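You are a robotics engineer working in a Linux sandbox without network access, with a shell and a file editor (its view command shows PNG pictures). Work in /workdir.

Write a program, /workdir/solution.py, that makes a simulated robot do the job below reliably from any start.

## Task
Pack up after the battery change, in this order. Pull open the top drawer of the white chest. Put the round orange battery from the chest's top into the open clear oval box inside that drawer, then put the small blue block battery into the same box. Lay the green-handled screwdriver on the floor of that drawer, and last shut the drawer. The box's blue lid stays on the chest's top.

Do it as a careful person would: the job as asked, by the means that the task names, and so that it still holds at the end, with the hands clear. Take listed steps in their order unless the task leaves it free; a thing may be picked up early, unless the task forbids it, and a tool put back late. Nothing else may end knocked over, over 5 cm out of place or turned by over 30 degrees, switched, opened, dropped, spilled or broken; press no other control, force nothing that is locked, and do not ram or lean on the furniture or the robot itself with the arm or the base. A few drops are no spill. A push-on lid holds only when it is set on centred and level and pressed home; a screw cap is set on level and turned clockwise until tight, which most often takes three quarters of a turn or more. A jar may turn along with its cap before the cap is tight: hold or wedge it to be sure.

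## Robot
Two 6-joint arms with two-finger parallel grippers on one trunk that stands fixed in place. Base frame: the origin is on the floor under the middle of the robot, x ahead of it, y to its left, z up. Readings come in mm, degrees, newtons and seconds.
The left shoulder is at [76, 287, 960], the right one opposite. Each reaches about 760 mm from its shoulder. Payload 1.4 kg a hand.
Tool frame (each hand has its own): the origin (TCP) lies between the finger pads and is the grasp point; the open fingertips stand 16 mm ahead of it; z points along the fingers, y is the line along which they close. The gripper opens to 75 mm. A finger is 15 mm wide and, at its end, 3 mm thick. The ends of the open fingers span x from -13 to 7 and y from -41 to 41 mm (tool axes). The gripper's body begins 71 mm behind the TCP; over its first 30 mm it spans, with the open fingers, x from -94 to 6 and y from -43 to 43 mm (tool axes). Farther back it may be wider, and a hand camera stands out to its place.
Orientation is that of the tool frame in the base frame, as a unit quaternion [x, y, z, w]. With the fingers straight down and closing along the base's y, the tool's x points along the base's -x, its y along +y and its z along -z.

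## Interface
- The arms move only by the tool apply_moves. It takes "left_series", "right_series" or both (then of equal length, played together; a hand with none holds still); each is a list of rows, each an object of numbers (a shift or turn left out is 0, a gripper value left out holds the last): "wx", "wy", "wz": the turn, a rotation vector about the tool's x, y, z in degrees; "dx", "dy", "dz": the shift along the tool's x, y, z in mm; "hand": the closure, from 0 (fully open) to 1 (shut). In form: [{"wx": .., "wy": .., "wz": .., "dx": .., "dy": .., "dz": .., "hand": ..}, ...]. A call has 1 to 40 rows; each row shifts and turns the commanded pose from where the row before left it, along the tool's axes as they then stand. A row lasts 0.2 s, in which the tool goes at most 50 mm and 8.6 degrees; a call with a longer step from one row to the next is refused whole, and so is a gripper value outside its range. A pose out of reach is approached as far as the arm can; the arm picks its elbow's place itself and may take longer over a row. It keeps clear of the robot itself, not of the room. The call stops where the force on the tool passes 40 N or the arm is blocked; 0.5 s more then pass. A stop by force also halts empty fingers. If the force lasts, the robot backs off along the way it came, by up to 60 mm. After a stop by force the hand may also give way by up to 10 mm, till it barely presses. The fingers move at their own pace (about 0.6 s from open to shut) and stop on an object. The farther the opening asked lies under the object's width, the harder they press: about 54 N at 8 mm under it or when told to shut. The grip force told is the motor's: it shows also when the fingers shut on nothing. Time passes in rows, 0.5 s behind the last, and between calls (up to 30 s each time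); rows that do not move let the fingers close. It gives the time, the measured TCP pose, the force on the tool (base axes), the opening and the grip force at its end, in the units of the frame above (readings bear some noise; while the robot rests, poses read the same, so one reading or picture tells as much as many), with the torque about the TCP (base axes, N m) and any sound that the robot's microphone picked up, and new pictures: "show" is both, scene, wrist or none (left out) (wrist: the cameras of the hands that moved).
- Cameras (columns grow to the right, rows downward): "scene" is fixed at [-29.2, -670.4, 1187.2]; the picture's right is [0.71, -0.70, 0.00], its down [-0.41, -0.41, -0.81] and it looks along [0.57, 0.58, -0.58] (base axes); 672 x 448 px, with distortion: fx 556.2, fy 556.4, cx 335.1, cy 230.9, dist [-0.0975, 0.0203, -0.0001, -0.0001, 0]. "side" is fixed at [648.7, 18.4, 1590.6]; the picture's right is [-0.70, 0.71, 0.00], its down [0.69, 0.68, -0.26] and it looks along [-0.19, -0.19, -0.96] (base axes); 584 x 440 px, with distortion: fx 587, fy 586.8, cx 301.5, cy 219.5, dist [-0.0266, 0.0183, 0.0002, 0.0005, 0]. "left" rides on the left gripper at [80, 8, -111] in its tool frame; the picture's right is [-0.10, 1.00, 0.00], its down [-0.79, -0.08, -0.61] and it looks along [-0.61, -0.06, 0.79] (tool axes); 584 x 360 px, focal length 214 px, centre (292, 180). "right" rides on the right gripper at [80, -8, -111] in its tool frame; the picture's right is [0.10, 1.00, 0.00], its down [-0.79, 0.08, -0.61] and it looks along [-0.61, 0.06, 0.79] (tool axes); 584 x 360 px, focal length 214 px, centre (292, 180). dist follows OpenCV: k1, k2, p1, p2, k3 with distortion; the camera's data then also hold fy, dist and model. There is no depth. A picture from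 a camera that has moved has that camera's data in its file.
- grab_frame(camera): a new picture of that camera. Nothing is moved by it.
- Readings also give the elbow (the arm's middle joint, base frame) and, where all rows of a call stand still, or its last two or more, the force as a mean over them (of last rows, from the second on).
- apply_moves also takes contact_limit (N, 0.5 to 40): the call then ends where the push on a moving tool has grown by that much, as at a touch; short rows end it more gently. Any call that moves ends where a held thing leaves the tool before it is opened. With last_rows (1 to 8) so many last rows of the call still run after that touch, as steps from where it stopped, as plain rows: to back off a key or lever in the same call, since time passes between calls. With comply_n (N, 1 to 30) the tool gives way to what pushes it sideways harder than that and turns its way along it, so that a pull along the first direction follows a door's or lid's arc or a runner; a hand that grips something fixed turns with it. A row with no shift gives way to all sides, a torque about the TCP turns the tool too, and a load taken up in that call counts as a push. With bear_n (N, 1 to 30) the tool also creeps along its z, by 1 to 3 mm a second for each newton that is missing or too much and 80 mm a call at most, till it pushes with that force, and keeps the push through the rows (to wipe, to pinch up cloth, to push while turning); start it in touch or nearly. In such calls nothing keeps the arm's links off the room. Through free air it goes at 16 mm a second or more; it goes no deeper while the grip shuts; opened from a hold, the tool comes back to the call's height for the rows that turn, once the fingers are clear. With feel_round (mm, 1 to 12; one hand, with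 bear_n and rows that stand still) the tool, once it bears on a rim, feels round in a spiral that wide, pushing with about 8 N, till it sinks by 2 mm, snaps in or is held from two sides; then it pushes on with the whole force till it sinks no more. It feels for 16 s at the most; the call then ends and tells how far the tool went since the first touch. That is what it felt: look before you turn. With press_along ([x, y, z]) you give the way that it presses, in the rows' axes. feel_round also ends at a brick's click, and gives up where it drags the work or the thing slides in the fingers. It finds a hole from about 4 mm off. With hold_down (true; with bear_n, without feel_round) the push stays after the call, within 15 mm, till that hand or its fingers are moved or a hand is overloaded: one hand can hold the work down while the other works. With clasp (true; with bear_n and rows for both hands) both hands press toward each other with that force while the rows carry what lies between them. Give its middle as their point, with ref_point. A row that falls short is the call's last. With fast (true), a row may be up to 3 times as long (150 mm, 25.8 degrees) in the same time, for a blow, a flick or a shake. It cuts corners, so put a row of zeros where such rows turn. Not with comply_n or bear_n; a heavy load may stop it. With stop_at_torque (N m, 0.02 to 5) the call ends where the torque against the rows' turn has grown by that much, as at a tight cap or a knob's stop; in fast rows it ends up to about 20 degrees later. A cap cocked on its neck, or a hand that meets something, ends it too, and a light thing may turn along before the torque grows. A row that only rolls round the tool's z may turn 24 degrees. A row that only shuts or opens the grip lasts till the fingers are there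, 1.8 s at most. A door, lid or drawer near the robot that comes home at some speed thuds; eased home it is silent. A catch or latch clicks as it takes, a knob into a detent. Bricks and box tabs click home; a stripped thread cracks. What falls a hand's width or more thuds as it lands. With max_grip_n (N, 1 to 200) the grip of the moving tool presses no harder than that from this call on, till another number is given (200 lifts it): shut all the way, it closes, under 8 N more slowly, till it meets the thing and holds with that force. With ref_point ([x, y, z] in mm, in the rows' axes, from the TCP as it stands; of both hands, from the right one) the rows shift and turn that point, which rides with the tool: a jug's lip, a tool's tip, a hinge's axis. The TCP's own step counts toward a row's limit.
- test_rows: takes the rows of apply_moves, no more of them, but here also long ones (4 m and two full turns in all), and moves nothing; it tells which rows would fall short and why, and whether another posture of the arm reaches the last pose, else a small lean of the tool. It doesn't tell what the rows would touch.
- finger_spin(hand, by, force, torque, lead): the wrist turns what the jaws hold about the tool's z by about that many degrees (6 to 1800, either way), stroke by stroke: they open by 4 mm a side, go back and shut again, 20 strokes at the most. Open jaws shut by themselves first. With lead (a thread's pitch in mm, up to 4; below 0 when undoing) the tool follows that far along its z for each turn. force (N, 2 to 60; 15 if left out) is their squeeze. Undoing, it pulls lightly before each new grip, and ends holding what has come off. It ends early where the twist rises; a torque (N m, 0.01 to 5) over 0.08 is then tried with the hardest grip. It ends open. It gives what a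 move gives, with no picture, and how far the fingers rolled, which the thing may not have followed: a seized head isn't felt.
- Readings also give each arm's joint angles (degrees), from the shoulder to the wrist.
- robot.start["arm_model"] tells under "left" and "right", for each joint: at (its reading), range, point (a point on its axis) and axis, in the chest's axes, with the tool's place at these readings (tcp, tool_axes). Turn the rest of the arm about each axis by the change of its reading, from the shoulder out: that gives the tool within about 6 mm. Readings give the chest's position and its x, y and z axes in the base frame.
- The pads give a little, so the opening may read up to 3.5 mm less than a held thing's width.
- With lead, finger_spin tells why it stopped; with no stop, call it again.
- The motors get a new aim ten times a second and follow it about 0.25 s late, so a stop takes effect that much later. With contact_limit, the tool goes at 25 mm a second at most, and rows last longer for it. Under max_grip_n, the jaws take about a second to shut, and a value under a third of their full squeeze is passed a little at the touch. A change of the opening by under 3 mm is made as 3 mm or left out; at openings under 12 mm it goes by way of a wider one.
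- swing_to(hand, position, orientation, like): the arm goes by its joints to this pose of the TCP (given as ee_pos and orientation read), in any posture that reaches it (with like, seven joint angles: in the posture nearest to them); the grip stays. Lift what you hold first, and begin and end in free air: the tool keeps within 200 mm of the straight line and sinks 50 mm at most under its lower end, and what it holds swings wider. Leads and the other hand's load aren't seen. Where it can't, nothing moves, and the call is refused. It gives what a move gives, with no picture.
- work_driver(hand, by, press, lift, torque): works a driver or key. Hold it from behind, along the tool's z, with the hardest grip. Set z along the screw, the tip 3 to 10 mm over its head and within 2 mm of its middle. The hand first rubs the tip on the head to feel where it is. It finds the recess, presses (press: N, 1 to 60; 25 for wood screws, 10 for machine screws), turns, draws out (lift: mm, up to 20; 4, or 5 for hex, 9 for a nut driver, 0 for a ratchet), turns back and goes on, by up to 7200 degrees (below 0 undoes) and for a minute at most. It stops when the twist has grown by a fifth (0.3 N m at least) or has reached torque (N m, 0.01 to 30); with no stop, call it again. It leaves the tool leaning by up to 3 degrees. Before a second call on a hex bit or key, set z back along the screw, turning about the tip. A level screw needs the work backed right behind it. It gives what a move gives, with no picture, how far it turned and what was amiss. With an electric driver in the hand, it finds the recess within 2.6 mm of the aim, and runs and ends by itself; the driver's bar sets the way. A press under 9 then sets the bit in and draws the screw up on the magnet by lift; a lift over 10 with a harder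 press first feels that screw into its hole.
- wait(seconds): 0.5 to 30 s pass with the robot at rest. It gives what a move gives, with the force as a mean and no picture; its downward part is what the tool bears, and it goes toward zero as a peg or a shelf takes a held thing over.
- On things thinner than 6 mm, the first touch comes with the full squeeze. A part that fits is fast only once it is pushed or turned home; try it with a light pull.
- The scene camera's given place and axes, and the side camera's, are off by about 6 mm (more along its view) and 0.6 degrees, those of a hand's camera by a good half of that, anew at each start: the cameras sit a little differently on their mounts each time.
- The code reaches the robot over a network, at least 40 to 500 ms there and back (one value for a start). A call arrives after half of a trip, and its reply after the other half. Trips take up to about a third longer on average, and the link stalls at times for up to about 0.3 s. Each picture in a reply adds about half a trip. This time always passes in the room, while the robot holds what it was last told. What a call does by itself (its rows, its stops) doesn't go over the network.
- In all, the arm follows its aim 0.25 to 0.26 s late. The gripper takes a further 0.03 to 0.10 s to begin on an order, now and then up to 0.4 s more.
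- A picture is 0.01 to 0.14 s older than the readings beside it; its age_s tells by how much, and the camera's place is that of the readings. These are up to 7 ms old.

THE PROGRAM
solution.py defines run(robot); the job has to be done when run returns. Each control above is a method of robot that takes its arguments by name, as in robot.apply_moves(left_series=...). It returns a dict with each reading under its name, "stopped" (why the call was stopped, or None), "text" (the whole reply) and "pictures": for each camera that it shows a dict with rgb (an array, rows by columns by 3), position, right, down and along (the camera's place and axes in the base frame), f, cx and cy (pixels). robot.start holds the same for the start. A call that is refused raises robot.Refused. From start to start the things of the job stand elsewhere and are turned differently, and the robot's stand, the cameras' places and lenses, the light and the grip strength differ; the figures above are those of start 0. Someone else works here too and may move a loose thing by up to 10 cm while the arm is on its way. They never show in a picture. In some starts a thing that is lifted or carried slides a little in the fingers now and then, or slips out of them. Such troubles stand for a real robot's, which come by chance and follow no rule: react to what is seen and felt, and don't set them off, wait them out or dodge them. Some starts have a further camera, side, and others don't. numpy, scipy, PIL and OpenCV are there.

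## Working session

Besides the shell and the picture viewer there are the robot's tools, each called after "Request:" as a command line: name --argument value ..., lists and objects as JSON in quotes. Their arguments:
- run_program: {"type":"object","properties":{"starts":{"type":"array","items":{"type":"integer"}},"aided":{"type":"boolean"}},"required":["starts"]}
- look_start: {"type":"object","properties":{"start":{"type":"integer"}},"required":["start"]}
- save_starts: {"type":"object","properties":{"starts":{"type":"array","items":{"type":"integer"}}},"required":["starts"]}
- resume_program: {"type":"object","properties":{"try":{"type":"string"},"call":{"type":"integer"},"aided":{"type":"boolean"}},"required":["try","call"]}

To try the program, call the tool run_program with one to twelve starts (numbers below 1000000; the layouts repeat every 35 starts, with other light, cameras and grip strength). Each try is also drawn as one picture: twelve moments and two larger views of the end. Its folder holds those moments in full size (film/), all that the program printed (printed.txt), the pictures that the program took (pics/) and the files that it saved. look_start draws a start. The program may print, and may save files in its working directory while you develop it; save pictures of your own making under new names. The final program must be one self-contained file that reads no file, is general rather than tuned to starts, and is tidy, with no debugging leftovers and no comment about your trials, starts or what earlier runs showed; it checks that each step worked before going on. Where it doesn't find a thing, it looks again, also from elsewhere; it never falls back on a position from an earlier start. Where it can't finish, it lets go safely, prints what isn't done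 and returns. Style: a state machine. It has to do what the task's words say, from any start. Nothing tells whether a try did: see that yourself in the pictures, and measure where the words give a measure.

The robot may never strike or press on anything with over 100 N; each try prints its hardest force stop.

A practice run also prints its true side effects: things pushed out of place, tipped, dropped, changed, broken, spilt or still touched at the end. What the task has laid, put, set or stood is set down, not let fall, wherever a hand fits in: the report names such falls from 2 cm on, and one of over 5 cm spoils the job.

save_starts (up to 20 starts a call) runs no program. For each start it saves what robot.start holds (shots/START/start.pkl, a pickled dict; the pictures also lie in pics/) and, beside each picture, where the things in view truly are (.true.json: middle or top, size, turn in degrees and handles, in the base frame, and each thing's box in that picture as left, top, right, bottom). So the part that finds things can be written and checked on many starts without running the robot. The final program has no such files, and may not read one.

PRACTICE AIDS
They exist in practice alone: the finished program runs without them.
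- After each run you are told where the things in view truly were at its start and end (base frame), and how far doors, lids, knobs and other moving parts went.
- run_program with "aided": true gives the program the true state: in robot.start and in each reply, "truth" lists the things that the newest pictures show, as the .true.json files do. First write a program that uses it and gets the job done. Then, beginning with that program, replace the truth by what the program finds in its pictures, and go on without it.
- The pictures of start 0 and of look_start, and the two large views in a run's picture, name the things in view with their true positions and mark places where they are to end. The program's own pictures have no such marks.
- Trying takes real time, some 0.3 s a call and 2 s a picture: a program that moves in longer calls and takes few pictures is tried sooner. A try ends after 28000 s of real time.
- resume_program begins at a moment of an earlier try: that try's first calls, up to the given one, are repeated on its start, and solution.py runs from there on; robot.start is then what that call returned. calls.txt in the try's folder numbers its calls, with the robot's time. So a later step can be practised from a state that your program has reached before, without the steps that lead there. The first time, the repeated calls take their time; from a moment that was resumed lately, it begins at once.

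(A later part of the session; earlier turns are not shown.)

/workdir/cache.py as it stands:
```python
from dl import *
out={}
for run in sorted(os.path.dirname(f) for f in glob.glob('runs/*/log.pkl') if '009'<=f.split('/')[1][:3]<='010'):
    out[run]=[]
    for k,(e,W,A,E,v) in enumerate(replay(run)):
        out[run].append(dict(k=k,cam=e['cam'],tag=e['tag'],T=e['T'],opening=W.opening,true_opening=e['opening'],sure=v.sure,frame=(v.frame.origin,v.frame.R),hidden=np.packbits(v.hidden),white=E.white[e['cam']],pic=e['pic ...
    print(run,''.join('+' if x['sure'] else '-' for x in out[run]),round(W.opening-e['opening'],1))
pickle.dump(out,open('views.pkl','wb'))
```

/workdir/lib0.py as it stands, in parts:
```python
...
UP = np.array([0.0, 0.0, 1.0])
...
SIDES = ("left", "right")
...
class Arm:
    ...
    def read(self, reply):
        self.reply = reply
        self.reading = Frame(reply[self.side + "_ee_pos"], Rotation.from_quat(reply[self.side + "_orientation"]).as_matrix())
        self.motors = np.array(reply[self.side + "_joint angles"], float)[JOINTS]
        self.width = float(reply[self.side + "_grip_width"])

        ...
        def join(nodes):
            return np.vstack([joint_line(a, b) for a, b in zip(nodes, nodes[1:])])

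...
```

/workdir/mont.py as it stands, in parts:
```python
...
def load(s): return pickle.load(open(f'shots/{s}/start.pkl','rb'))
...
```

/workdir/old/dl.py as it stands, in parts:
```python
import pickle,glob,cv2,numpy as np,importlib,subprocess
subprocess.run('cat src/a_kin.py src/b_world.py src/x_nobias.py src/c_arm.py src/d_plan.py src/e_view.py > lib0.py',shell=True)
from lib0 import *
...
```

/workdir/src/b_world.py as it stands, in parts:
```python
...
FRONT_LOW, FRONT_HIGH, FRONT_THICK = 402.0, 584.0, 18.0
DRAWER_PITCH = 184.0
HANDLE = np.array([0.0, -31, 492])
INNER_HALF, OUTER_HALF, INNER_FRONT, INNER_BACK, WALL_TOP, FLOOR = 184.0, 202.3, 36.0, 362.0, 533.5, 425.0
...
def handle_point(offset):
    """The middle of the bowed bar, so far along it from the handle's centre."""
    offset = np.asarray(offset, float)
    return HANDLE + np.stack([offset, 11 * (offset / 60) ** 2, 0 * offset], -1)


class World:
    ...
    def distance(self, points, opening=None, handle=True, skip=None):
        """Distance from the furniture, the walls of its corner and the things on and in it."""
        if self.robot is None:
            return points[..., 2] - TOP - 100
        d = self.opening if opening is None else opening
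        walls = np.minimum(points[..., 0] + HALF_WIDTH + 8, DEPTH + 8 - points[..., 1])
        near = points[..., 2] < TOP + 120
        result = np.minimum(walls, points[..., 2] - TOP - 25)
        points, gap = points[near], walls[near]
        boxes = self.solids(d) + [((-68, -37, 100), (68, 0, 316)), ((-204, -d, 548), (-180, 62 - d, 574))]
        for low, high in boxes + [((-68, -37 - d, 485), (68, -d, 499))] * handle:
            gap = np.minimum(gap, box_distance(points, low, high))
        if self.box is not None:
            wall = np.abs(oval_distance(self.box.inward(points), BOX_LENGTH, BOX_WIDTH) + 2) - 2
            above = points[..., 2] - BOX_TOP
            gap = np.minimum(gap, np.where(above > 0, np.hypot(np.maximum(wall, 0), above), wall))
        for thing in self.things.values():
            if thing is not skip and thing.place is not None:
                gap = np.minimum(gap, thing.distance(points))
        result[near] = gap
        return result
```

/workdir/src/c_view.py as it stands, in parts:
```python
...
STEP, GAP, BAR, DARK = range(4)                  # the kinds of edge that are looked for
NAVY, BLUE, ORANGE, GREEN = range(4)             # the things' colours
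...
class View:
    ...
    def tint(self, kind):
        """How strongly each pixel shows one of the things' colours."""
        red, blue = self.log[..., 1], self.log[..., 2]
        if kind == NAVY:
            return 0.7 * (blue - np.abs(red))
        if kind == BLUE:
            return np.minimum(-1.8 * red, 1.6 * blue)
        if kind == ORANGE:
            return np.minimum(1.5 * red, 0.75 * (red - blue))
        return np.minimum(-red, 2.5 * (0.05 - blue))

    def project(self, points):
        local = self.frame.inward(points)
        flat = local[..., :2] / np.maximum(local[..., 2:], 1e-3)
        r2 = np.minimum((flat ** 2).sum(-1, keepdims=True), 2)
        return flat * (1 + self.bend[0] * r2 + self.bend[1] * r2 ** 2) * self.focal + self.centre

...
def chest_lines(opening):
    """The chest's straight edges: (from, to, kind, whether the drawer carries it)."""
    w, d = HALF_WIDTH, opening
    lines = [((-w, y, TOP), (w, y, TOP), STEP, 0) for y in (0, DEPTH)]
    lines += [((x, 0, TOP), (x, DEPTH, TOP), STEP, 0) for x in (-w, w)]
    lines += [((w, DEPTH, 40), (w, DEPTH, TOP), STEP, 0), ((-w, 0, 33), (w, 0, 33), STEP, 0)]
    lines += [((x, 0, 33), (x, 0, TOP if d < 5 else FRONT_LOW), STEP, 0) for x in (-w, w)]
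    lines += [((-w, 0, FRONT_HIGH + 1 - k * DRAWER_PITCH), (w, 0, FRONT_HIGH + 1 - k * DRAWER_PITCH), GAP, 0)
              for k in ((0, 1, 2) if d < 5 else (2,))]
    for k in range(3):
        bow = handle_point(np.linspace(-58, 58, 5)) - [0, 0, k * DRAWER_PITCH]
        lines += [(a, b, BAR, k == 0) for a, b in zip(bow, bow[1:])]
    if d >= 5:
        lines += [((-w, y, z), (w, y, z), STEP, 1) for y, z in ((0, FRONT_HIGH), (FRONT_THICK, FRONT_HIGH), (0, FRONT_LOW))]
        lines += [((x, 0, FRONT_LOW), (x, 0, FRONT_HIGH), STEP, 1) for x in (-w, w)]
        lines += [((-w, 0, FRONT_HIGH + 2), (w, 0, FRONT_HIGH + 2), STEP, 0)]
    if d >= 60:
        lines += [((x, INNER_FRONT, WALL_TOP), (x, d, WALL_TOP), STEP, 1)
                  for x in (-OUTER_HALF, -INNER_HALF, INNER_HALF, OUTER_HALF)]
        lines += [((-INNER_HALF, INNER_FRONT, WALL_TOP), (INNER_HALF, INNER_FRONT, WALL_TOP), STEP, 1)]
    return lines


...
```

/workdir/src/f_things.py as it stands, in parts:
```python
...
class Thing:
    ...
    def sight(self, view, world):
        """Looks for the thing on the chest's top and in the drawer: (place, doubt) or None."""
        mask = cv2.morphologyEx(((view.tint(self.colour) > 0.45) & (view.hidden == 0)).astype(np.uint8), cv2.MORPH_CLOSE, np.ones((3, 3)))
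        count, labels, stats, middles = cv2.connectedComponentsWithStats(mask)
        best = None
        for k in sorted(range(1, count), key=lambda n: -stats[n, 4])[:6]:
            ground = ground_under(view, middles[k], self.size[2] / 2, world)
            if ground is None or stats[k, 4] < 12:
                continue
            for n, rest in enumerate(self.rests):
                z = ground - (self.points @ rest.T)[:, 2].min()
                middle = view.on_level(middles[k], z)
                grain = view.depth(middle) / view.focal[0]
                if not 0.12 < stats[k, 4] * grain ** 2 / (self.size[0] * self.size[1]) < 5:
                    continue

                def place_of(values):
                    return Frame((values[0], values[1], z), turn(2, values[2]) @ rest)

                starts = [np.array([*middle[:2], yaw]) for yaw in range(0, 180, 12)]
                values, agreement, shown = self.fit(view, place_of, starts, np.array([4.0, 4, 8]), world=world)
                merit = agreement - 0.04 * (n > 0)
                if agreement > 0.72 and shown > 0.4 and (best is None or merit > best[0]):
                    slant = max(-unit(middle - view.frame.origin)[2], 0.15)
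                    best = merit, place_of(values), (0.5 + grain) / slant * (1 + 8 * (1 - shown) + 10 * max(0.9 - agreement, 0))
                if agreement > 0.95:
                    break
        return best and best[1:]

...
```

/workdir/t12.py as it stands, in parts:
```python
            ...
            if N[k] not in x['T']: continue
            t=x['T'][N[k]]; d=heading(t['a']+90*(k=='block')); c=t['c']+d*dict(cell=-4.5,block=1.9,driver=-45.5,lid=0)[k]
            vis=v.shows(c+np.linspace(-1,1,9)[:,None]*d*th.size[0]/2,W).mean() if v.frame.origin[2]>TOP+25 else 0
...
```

View /workdir/v/m.png

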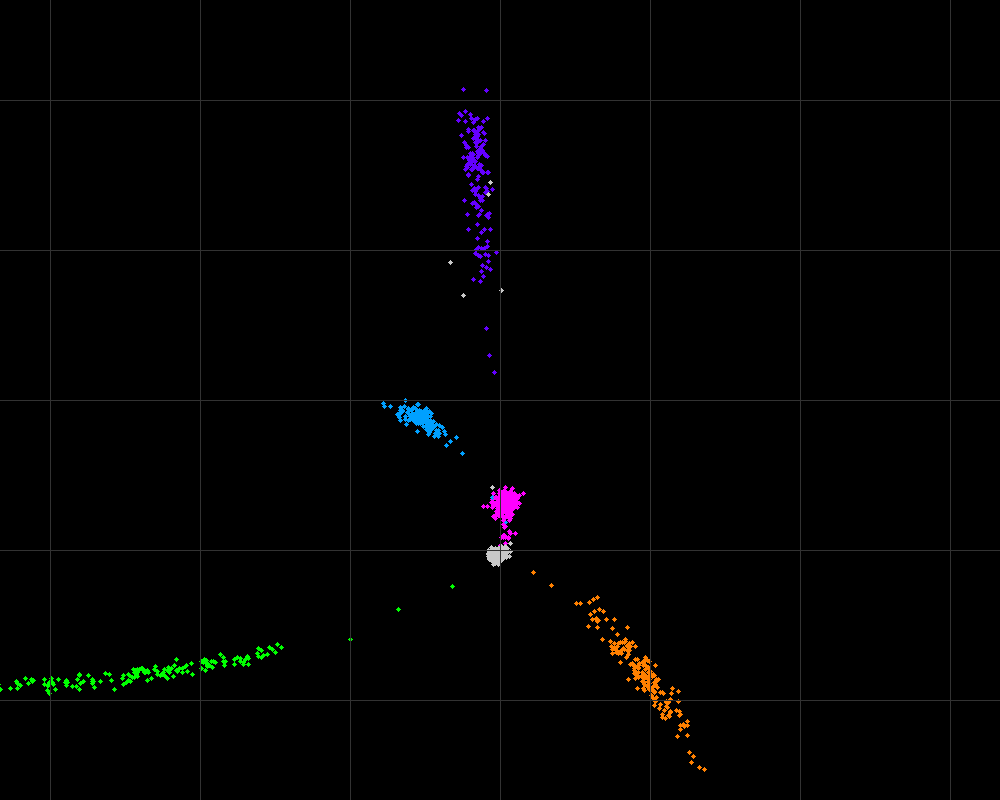

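```bash
cd /workdir && python3 - <<'EOF'
s=open('src/c_view.py').read()
a=s.index('        if kind == NAVY:'); b=s.index('    def project(')
s=s[:a]+'''        if kind == NAVY:
            return (blue - 3 * np.abs(red) - 0.15) / 0.8
        if kind == BLUE:
            return np.minimum((-red - 0.1 * blue) / 0.2, blue / 0.42)
        if kind == ORANGE:
            return np.minimum(red / 0.44, (red - blue) / 0.8)
        return np.minimum(-red / 0.8, -blue / 0.34)

'''+s[b:]
s=s.replace("How strongly each pixel shows one of the things' colours.","How strongly each pixel shows one of the things' colours; about 1 on the thing.")
s=s.replace('''    lines += [((-w, 0, FRONT_HIGH + 1 - k * DRAWER_PITCH), (w, 0, FRONT_HIGH + 1 - k * DRAWER_PITCH), GAP, 0)
              for k in ((0, 1, 2) if d < 5 else (2,))]
    for k in range(3):
        bow = handle_point(np.linspace(-58, 58, 5)) - [0, 0, k * DRAWER_PITCH]
        lines += [(a, b, BAR, k == 0) for a, b in zip(bow, bow[1:])]
    if d >= 5:
''','''    for lower in (0, 184, 372):
        bow = handle_point(np.linspace(-58, 58, 5)) - lower * UP
        lines += [(a, b, BAR, lower == 0) for a, b in zip(bow, bow[1:])]
    if d < 5:
        lines += [((-w, 0, z), (w, 0, z), GAP, 0) for z in (FRONT_HIGH + 1, FRONT_LOW - 1)]
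    else:
''')
open('src/c_view.py','w').write(s)
s=open('src/b_world.py').read()
s=s.replace('DRAWER_PITCH = 184.0\n','').replace('HANDLE = np.array([0.0, -31, 492])','HANDLE = np.array([1.0, -33, 492])').replace('11 * (offset / 60)','14 * (offset / 60)').replace('(-68, -37','(-68, -39')
open('src/b_world.py','w').write(s)
s=open('src/f_things.py').read()
s=s.replace('0.04 * (n > 0)','0.06 * (n > 0)')
open('src/f_things.py','w').write(s)
EOF
cat > t14.py <<'EOF'
from dl import *
R=[]
for f in sorted(glob.glob('runs/0[01][09]*/log.pkl')):
    D=pickle.load(open(f,'rb')); rows=[]
    for e in D['log']:
        if e['cam'] in SIDES and e['tag'] in('top','drawer','handle'): rows.append(np.r_[e['aim'][e['cam']]-e['q'][e['cam']],e['q'][e['cam']]])
    rows=np.array(rows); R.append(rows)
    print(f[5:16],' | '.join(f"{np.median(r[r>0]) if (r>0).any() else 0:.2f} {np.median(r[r<0]) if (r<0).any() else 0:.2f}" for r in rows.T[:6]))
R=np.vstack(R); print(np.percentile(R[:,:6],(5,25,50,75,95),axis=0).round(2).T.tolist())
EOF
export OMP_NUM_THREADS=1 OPENBLAS_NUM_THREADS=1; python3 t14.py; python3 cache.py >/dev/null; sed -i 's/lid=0)\[k\]$/lid=0)[k]+[1.5,-2,0]/' t12.py; python3 t12.py 0 > /tmp/a.txt & python3 t12.py 1 > /tmp/b.txt; wait; cat /tmp/a.txt /tmp/b.txt | cut -c1-150 | tail -50; df -h /workdir | tail -1
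```

```text
009_start17 0.28 -0.13 | 0.70 -0.79 | 0.18 -0.42 | 0.36 -0.16 | 0.43 -0.39 | 0.39 -0.18
009_start21 0.14 -0.12 | 0.81 -0.77 | 0.35 -0.49 | 0.42 -0.06 | 0.38 -0.36 | 0.30 -0.46
009_start32 0.17 -0.22 | 0.75 -0.92 | 0.19 -0.30 | 0.58 -0.39 | 0.28 -0.18 | 0.23 -0.37
010_start0/ 0.24 -0.17 | 0.62 -1.03 | 0.32 -0.23 | 0.13 -0.43 | 0.35 -0.24 | 0.33 -0.39
010_start1/ 0.20 -0.21 | 0.57 -0.79 | 0.34 -0.22 | 0.05 -0.31 | 0.37 -0.35 | 0.14 -0.50
010_start10 0.20 -0.12 | 0.55 -0.92 | 0.34 -0.59 | 0.16 -0.36 | 0.47 -0.39 | 0.35 -0.41
010_start11 0.18 -0.15 | 0.79 -0.95 | 0.31 -0.25 | 0.18 -0.38 | 0.39 -0.24 | 0.21 -0.27
010_start2/ 0.05 -0.32 | 0.79 -1.49 | 0.64 -0.40 | 0.32 -0.40 | 0.23 -0.32 | 0.28 -0.35
010_start3/ 0.19 -0.15 | 0.80 -1.02 | 0.49 -0.53 | 0.26 -0.29 | 0.32 -0.26 | 0.47 -0.25
010_start4/ 0.14 -0.34 | 0.79 -0.75 | 0.30 -0.15 | 0.18 -0.23 | 0.38 -0.29 | 0.41 -0.35
010_start5/ 0.27 -0.21 | 0.81 -0.91 | 0.31 -0.68 | 0.28 -0.36 | 0.32 -0.31 | 0.32 -0.32
010_start6/ 0.12 -0.26 | 0.59 -1.18 | 0.59 -0.22 | 0.15 -0.37 | 0.23 -0.34 | 0.33 -0.36
010_start7/ 0.15 -0.16 | 0.88 -1.09 | 0.25 -0.58 | 0.38 -0.37 | 0.39 -0.33 | 0.40 -0.38
010_start8/ 0.21 -0.27 | 0.72 -1.22 | 0.88 -0.73 | 0.62 -0.56 | 0.36 -0.41 | 0.26 -0.36
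010_start9/ 0.12 -0.20 | 1.13 -1.16 | 0.85 -1.15 | 0.52 -0.53 | 0.29 -0.56 | 0.26 -0.48
[[-0.39, -0.13, 0.07, 0.22, 0.38], [-1.26, -0.78, 0.57, 0.85, 1.16], [-1.24, -0.54, -0.12, 0.28, 0.87], [-0.83, -0.43, -0.08, 0.26, 0.73], [-0.6, -0.32, 0.04, 0.36, 0.63], [-0.56, -0.36, -0.07, 0.32, 0.5]]
009_start17 17 left driver vis 0.3 [ 18.3 -11.7  -0.2] 136 doubt 43.6 0.0
009_start32 21 left block vis 1.0 [ 2.1 -0.7 -0.3] 15 doubt 7.7 0
010_start1 13 scene driver vis 1.0 [-1.8 -0.9 -0.2] -180 doubt 2.5 0.0
010_start11 21 right block MISSED 140
010_start3 16 left cell vis 0.0 [111.5 244.6  -0.1] -18 doubt 15.0 0
010_start5 15 left cell vis 0.0 [-238.4  -79.4   -0.1] 85 doubt 12.0 0
010_start5 16 left cell vis 1.0 [15.4 -3.  -0.1] -1 doubt 1.9 0
010_start5 16 left block vis 1.0 [18.1  2.5 -0.3] -4 doubt 1.9 0
010_start5 17 left lid vis 0.3 [-32.2  30.9   0.5] 54 doubt 38.7 0
010_start5 18 left cell vis 1.0 [19.1 -3.7 -0.1] 3 doubt 2.9 0
010_start5 18 left driver vis 1.0 [27.  -7.9 -0.2] 1 doubt 7.3 0.18
010_start9 19 right block vis 1.0 [-2.3 -5.9 -0.3] -50 doubt 6.2 0
cell 194 60 median [-0.3 -0.7 -0.1 -0.3] mad [0.7 0.6 0.  1. ]
block 194 60 median [ 0.6 -0.3 -0.3 -0.3] mad [1.2 0.7 0.  2.4]
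driver 194 54 median [-0.3 -0.3 -0.2 -0. ] mad [0.6 0.8 0.  0.2]
lid 171 23 median [-1.   0.2  0.5 -0.1] mad [1.1 0.7 0.  0.1]
0.0713709260999542
010_start10 17 left block vis 1.0 [ 5.8 -1.1 -0.3] -13 doubt 11.0 0
010_start10 18 left lid vis 0.9 [13.   3.5  0.5] 14 doubt 40.9 0
010_start10 21 right block vis 1.0 [ 0.2 -0.1 -0.3] 35 doubt 11.1 0
010_start10 21 right lid vis 0.9 [-4.3 -5.7  0.5] 13 doubt 28.1 0
010_start8 2 scene driver vis 1.0 [ 0.6  0.2 -0.2] 178 doubt 6.0 0.08
010_start8 15 left driver vis 0.9 [ 1.6  1.2 -0.2] -179 doubt 10.6 0.14
010_start8 16 left lid vis 0.4 [-1.2 -9.3  0.5] 14 doubt 50.2 0
010_start8 20 right block vis 1.0 [ 1.  -1.7 -0.3] 15 doubt 4.7 0
010_start8 20 right driver vis 1.0 [-1.2  1.1 -0.2] 178 doubt 7.1 0.15
010_start8 22 scene driver vis 1.0 [ 0.4  1.  -0.2] 179 doubt 6.0 0.06
cell 162 37 median [ 0.  -0.9 -0.1 -0.2] mad [0.9 0.8 0.  0.7]
block 162 42 median [ 0.5 -0.2 -0.3 -0.3] mad [0.9 0.5 0.  1.3]
driver 162 59 median [-1.  -0.2 -0.2  0. ] mad [1.4 0.7 0.  0.3]
lid 146 18 median [ 0.2 -0.   0.5 -0.2] mad [0.7 0.5 0.  0.4]
0.06701579653186562
/dev/vda        252G  2.0G   80G   3% /
```

```bash
cd /workdir && ls && wc -l src/*.py && cat src/a_kin.py src/b_world.py
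```

```text
cache.py
cam.py
dev.py
dl.py
fitb.py
fitb2.py
fitf.py
kin.py
lay.py
lib0.py
lib1.py
mont.py
old
pics
reach.py
reg.pkl
regall.py
runs
shots
solution.py
src
start0
summ.py
t1.py
t10.py
t11.py
t12.py
t13.py
t14.py
t2.py
t3.py
t4.py
t5.py
t6.py
t7.py
t8.py
t9.py
v
views.pkl
vote.py
vote2.py
vote3.py
vw.py
  233 src/a_kin.py
   72 src/b_world.py
  307 src/c_view.py
  232 src/d_arm.py
  130 src/e_eyes.py
  229 src/f_things.py
   58 src/x_collect.py
 1261 total
import cv2
import numpy as np
from scipy import ndimage
from scipy.optimize import minimize
from scipy.spatial.transform import Rotation

# ---------------------------------------------------------------- small geometry

UP = np.array([0.0, 0.0, 1.0])


def turn(axis, degrees):
    """Rotation matrices about a coordinate axis (0, 1, 2) for any array of angles."""
    a = np.radians(np.asarray(degrees, float))
    i, j = (axis + 1) % 3, (axis + 2) % 3
    m = np.zeros(a.shape + (3, 3))
    m[..., axis, axis] = 1
    m[..., i, i] = m[..., j, j] = np.cos(a)
    m[..., j, i] = np.sin(a)
    m[..., i, j] = -np.sin(a)
    return m


def spin(vector):
    """Rotation matrix of a rotation vector in degrees."""
    return Rotation.from_rotvec(vector, degrees=True).as_matrix()


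def spin_of(matrix):
    return Rotation.from_matrix(matrix).as_rotvec(degrees=True)


def unit(v):
    v = np.asarray(v, float)
    return v / np.maximum(np.linalg.norm(v, axis=-1, keepdims=True), 1e-9)


def heading(degrees):
    return turn(2, degrees)[..., 0]


def wrap(degrees, period=360.0):
    return (degrees + period / 2) % period - period / 2


def combos(*values):
    """Every combination of the given values, one array for each."""
    return [g.ravel() for g in np.meshgrid(*[np.asarray(v, float) for v in values], indexing="ij")]


def line(a, b, step):
    a, b = np.asarray(a, float), np.asarray(b, float)
    return np.linspace(a, b, int(np.ceil(np.linalg.norm(b - a) / step)) + 1)


class Frame:
    """A rigid frame: its origin and its axes, given in the frame above it."""

    def __init__(self, origin=(0, 0, 0), R=np.eye(3)):
        self.origin, self.R = np.array(origin, float), np.array(R, float)

    @property
    def yaw(self):
        return float(np.degrees(np.arctan2(self.R[1, 0], self.R[0, 0])))

    def outward(self, points):
        points = np.asarray(points)
        kind = np.result_type(points.dtype, np.float32)
        return points @ self.R.T.astype(kind) + self.origin.astype(kind)

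    def inward(self, points):
        points = np.asarray(points)
        kind = np.result_type(points.dtype, np.float32)
        return (points - self.origin.astype(kind)) @ self.R.astype(kind)

    def carrying(self, other):
        return Frame(self.outward(other.origin), self.R @ other.R)

    def inverse(self):
        return Frame(self.inward(np.zeros(3)), self.R.T)

    def nudged(self, change, pivot):
        """This frame after a shift (mm) and a turn (degrees) about a pivot."""
        R = spin(change[3:6])
        return Frame(pivot + change[:3] + R @ (self.origin - pivot), R @ self.R)


def level(x, y, z, yaw):
    return Frame((x, y, z), turn(2, yaw))


def rigid_motions(points, pivot):
    """How points move for each unit of a shift and a turn about a pivot: (n, 6, 3)."""
    turns = np.radians(np.cross(np.eye(3), (points - pivot)[:, None]))
    return np.concatenate([np.broadcast_to(np.eye(3), turns.shape), turns], 1)


def box_distance(points, low, high):
    low, high = np.asarray(low, np.float32), np.asarray(high, np.float32)
    x, y, z = [np.abs(points[..., k] - (low[k] + high[k]) / 2) - (high[k] - low[k]) / 2 for k in range(3)]
    outside = np.sqrt(np.maximum(x, 0) ** 2 + np.maximum(y, 0) ** 2 + np.maximum(z, 0) ** 2)
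    return outside + np.minimum(np.maximum(np.maximum(x, y), z), 0)


def oval_distance(points, length, width):
    """Level distance from the outline of an oval lying along x; below zero inside."""
    return np.hypot(np.maximum(np.abs(points[..., 0]) - (length - width) / 2, 0), points[..., 1]) - width / 2


def oval_points(length, width, heights, n=24):
    a = np.radians(np.linspace(-90, 90, n))
    half = np.stack([(length - width) / 2 + width / 2 * np.cos(a), width / 2 * np.sin(a)], -1)
    return np.array([(x, y, z) for z in heights for x, y in np.vstack([half, -half])])


# ---------------------------------------------------------------- the arms' kinematics

SIDES = ("left", "right")
JOINTS = [0, 1, 3, 4, 5, 6]                      # the readings that belong to real joints
Q_LOW = np.array([-146.0, -86, 15, -86, 6, -116])
Q_HIGH = np.array([170.0, 117, 172, 86, 174, 116])
UPPER_ARM = 264.0
FOREARM = np.array([-60.0, 0, 245])
WRIST = 74.0
TOOL = np.array([44.0, 0, 166.3])
TIP = 16.0                                       # fingertips ahead of the TCP
FULL_OPEN = 75.0


def mirror(side):
    return 1.0 if side == "right" else -1.0


def arm_base(side):
    return np.array([60.0, -300 * mirror(side), 960])


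def chain(side, q):
    """Points and frames of shoulder, elbow, wrist pitch, wrist yaw and tool."""
    q, s = np.asarray(q, float), mirror(side)
    yaw = turn(2, s * q[..., 0])
    upper = yaw @ turn(1, q[..., 1])
    fore = upper @ turn(1, q[..., 2])
    wrist = fore @ turn(1, q[..., 3])
    tool = wrist @ turn(0, s * (q[..., 4] - 90)) @ turn(2, s * q[..., 5])
    points = [arm_base(side) + 20 * yaw[..., 0]]
    points.append(points[-1] + UPPER_ARM * upper[..., 2])
    points.append(points[-1] + fore @ FOREARM)
    points.append(points[-1] + WRIST * wrist[..., 2])
    points.append(points[-1] + tool @ TOOL)
    return points, [upper, fore, wrist, tool]


def forward(side, q):
    points, frames = chain(side, q)
    return points[-1], frames[-1]


def inverse(side, p, R):
    """Joint angles for tool poses in the base frame, and whether the arm is long enough for each."""
    s, fore = mirror(side), np.linalg.norm(FOREARM)
    w = p - R @ TOOL - arm_base(side)
    yaw = np.degrees(np.arctan2(w[..., 1], w[..., 0]))
    m = turn(2, -yaw) @ R
    pitch = np.arctan2(m[..., 0, 2], m[..., 2, 2]) % (2 * np.pi)
    swing = -np.degrees(np.arcsin(np.clip(m[..., 1, 2], -1, 1)))
    roll = np.degrees(np.arctan2(m[..., 1, 0], m[..., 1, 1]))
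    out = np.hypot(w[..., 0], w[..., 1]) - 20 - WRIST * np.sin(pitch)
    up = w[..., 2] - WRIST * np.cos(pitch)
    c = (out ** 2 + up ** 2 - UPPER_ARM ** 2 - fore ** 2) / (2 * UPPER_ARM * fore)
    bend = np.arccos(np.clip(c, -1, 1))
    shoulder = np.degrees(np.arctan2(out, up) - np.arctan2(fore * np.sin(bend), UPPER_ARM + fore * np.cos(bend)))
    elbow = np.degrees(bend + np.arctan2(-FOREARM[0], FOREARM[2]))
    q = np.stack([s * yaw, shoulder, elbow, np.degrees(pitch) - shoulder - elbow, 90 + s * swing, s * roll], -1)
    return q, np.abs(c) < 1


def sag(q):
    """Degrees by which the links give under their own weight."""
    slopes = np.sin(np.radians(np.cumsum(np.asarray(q)[..., 1:4], -1) - [0, 14, 0]))
    return slopes @ np.array([[0, 0.41, 0, 0, 0, 0], [0, 0.25, 0.31, 0, 0, 0], [0, 0.08, 0.1, 0.66, 0, 0]])


def joint_motions(side, q):
    """The tool's shift and turn for one degree of each joint, as columns."""
    (shoulder, elbow, pitch, yaw, tcp), (upper, _, wrist, tool) = chain(side, q)
    s = mirror(side)
    axes = np.array([s * UP, upper[:, 1], upper[:, 1], upper[:, 1], s * wrist[:, 0], s * tool[:, 2]])
    levers = tcp - np.array([arm_base(side), shoulder, elbow, pitch, yaw, yaw])
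    return np.hstack([np.radians(np.cross(axes, levers)), axes]).T


def hand_spheres(width):
    """The hand's outline as spheres (x, y, z, radius) in the tool frame, fingertips first."""
    out = []
    for z, back, thick in ((15, -7, 3), (8, -12, 4), (0, -19, 5.5), (-8, -27, 7), (-16, -35, 9), (-25, -45, 12),
                           (-34, -58, 16), (-42, -70, 19), (-50, -85, 23), (-58, -95, 26), (-67, -95, 28)):
        for x in line([5], [back], 11)[:, 0]:
            slim = thick * np.interp(x, (back, 5), (0.6 if z > -45 else 0.85, 1))
            for s in (-1, 1):
                out.append((x, s * (width / 2 + slim - 1), z, 1))
                if z > -10 or x == back:
                    out.append((x, s * (width / 2 + 1), z, 1))
    out += [(x, y, z, 8) for x in (-86, -65, -44, -23, -2) for y in (-35, 0, 35) for z in (-79, -90)]
    out += [(-78, 0, -98, 14)] + [(-44, 0, z, 31) for z in (-110, -135)]
    out += [(x, 0, -119, 7) for x in range(0, 80, 15)] + [(87, y, -120, 16) for y in (-8, 8)]
    return np.array(out, np.float32)


def arm_spheres(side, q, width, extra=None):
    """Centres (..., n, 3) and radii of spheres that cover an arm, its hand and what that holds."""
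    (shoulder, elbow, pitch, yaw, tcp), (_, fore, wrist, tool) = chain(side, q)
    links = [(shoulder + t * (elbow - shoulder), r) for t, r in ((0.35, 30), (0.55, 30), (0.78, 30), (1, 52))]
    links += [(elbow + fore @ np.array([-60.0, 0, z]), r) for z, r in ((40, 54), (95, 46), (150, 38), (200, 36))]
    links += [(pitch, 40), (yaw, 36), (yaw - 58 * wrist[..., 0], 38)]
    local = hand_spheres(width) if extra is None else np.vstack([hand_spheres(width), extra])
    hand = tcp[..., None, :] + local[:, :3] @ np.swapaxes(tool, -1, -2)
    centres = np.concatenate([hand, np.stack([c for c, _ in links], -2)], -2)
    return centres.astype(np.float32), np.concatenate([local[:, 3], [r for _, r in links]]).astype(np.float32)


PLATE = ((-92, -442, 788), (172, 442, 842))
COLUMN_RADIUS = 78.0


def body_distance(points):
    """Distance from the robot's plate, column, mast and arm bases."""
    x, y, z = points[..., 0], points[..., 1], points[..., 2]
    column = np.maximum(np.hypot(x, y) - COLUMN_RADIUS, z - 800)
    mast = np.hypot(x + 45, y) - 40
    bases = np.maximum(np.hypot(x - 60, np.abs(y) - 300) - 45, z - 985)
    head = box_distance(points, (-110, -130, 1380), (80, 130, 1700))
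    return np.minimum.reduce([box_distance(points, *PLATE), column, mast, bases, head])


# ---------------------------------------------------------------- the chest and its corner
# Once the chest is found, all places are given in its frame: the origin is on the floor under
# the middle of the fronts, x runs to the right along them, y into the chest, z up.

HALF_WIDTH, DEPTH, TOP = 237.5, 385.0, 603.0
FRONT_LOW, FRONT_HIGH, FRONT_THICK = 402.0, 584.0, 18.0
HANDLE = np.array([1.0, -33, 492])
INNER_HALF, OUTER_HALF, INNER_FRONT, INNER_BACK, WALL_TOP, FLOOR = 184.0, 202.3, 36.0, 362.0, 533.5, 425.0
TRAVEL = 300.0
BOX_LENGTH, BOX_WIDTH, BOX_TOP = 179.0, 96.0, 523.0


def handle_point(offset):
    """The middle of the bowed bar, so far along it from the handle's centre."""
    offset = np.asarray(offset, float)
    return HANDLE + np.stack([offset, 14 * (offset / 60) ** 2, 0 * offset], -1)


class World:
    """What is known of the room; all of it comes from the pictures and readings of this run."""

    def __init__(self):
        self.robot = None                        # the robot's base frame
        self.opening = 0.0
        self.doubt = 0.5                         # how far the opening may be off
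        self.box = None
        self.things = {}

    def drawer(self, opening=None):
        return Frame((0, -(self.opening if opening is None else opening), 0))

    def solids(self, opening=None):
        """The chest and its top drawer as boxes."""
        d = self.opening if opening is None else opening
        boxes = [((-HALF_WIDTH, 0, 0), (HALF_WIDTH, DEPTH, TOP))]
        if d > 1:
            boxes += [((-HALF_WIDTH, -d, FRONT_LOW), (HALF_WIDTH, FRONT_THICK - d, FRONT_HIGH)),
                      ((-OUTER_HALF, -d, FRONT_LOW), (OUTER_HALF, INNER_FRONT - d, WALL_TOP)),
                      ((-OUTER_HALF, -d, FRONT_LOW), (OUTER_HALF, 0, FLOOR)),
                      ((-OUTER_HALF, -d, FRONT_LOW), (-INNER_HALF, 0, WALL_TOP)),
                      ((INNER_HALF, -d, FRONT_LOW), (OUTER_HALF, 0, WALL_TOP))]
        if d > 60:
            boxes[0] = (-HALF_WIDTH, 0, FRONT_HIGH + 1), (HALF_WIDTH, DEPTH, TOP)
            boxes += [((-HALF_WIDTH, 0, 0), (HALF_WIDTH, DEPTH, FLOOR)),
                      ((-HALF_WIDTH, 0, 0), (-INNER_HALF, DEPTH, TOP)),
                      ((INNER_HALF, 0, 0), (HALF_WIDTH, DEPTH, TOP)),
                      ((-HALF_WIDTH, INNER_BACK - d, 0), (HALF_WIDTH, DEPTH, TOP))]
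        return boxes

    def distance(self, points, opening=None, handle=True, skip=None):
        """Distance from the furniture, the walls of its corner and the things on and in it."""
        if self.robot is None:
            return points[..., 2] - TOP - 100
        d = self.opening if opening is None else opening
        walls = np.minimum(points[..., 0] + HALF_WIDTH + 8, DEPTH + 8 - points[..., 1])
        near = points[..., 2] < TOP + 120
        result = np.minimum(walls, points[..., 2] - TOP - 25)
        points, gap = points[near], walls[near]
        boxes = self.solids(d) + [((-68, -39, 100), (68, 0, 316)), ((-204, -d, 548), (-180, 62 - d, 574))]
        for low, high in boxes + [((-68, -39 - d, 485), (68, -d, 499))] * handle:
            gap = np.minimum(gap, box_distance(points, low, high))
        if self.box is not None:
            wall = np.abs(oval_distance(self.box.inward(points), BOX_LENGTH, BOX_WIDTH) + 2) - 2
            above = points[..., 2] - BOX_TOP
            gap = np.minimum(gap, np.where(above > 0, np.hypot(np.maximum(wall, 0), above), wall))
        for thing in self.things.values():
            if thing is not skip and thing.place is not None:
                gap = np.minimum(gap, thing.distance(points))
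        result[near] = gap
        return result
```

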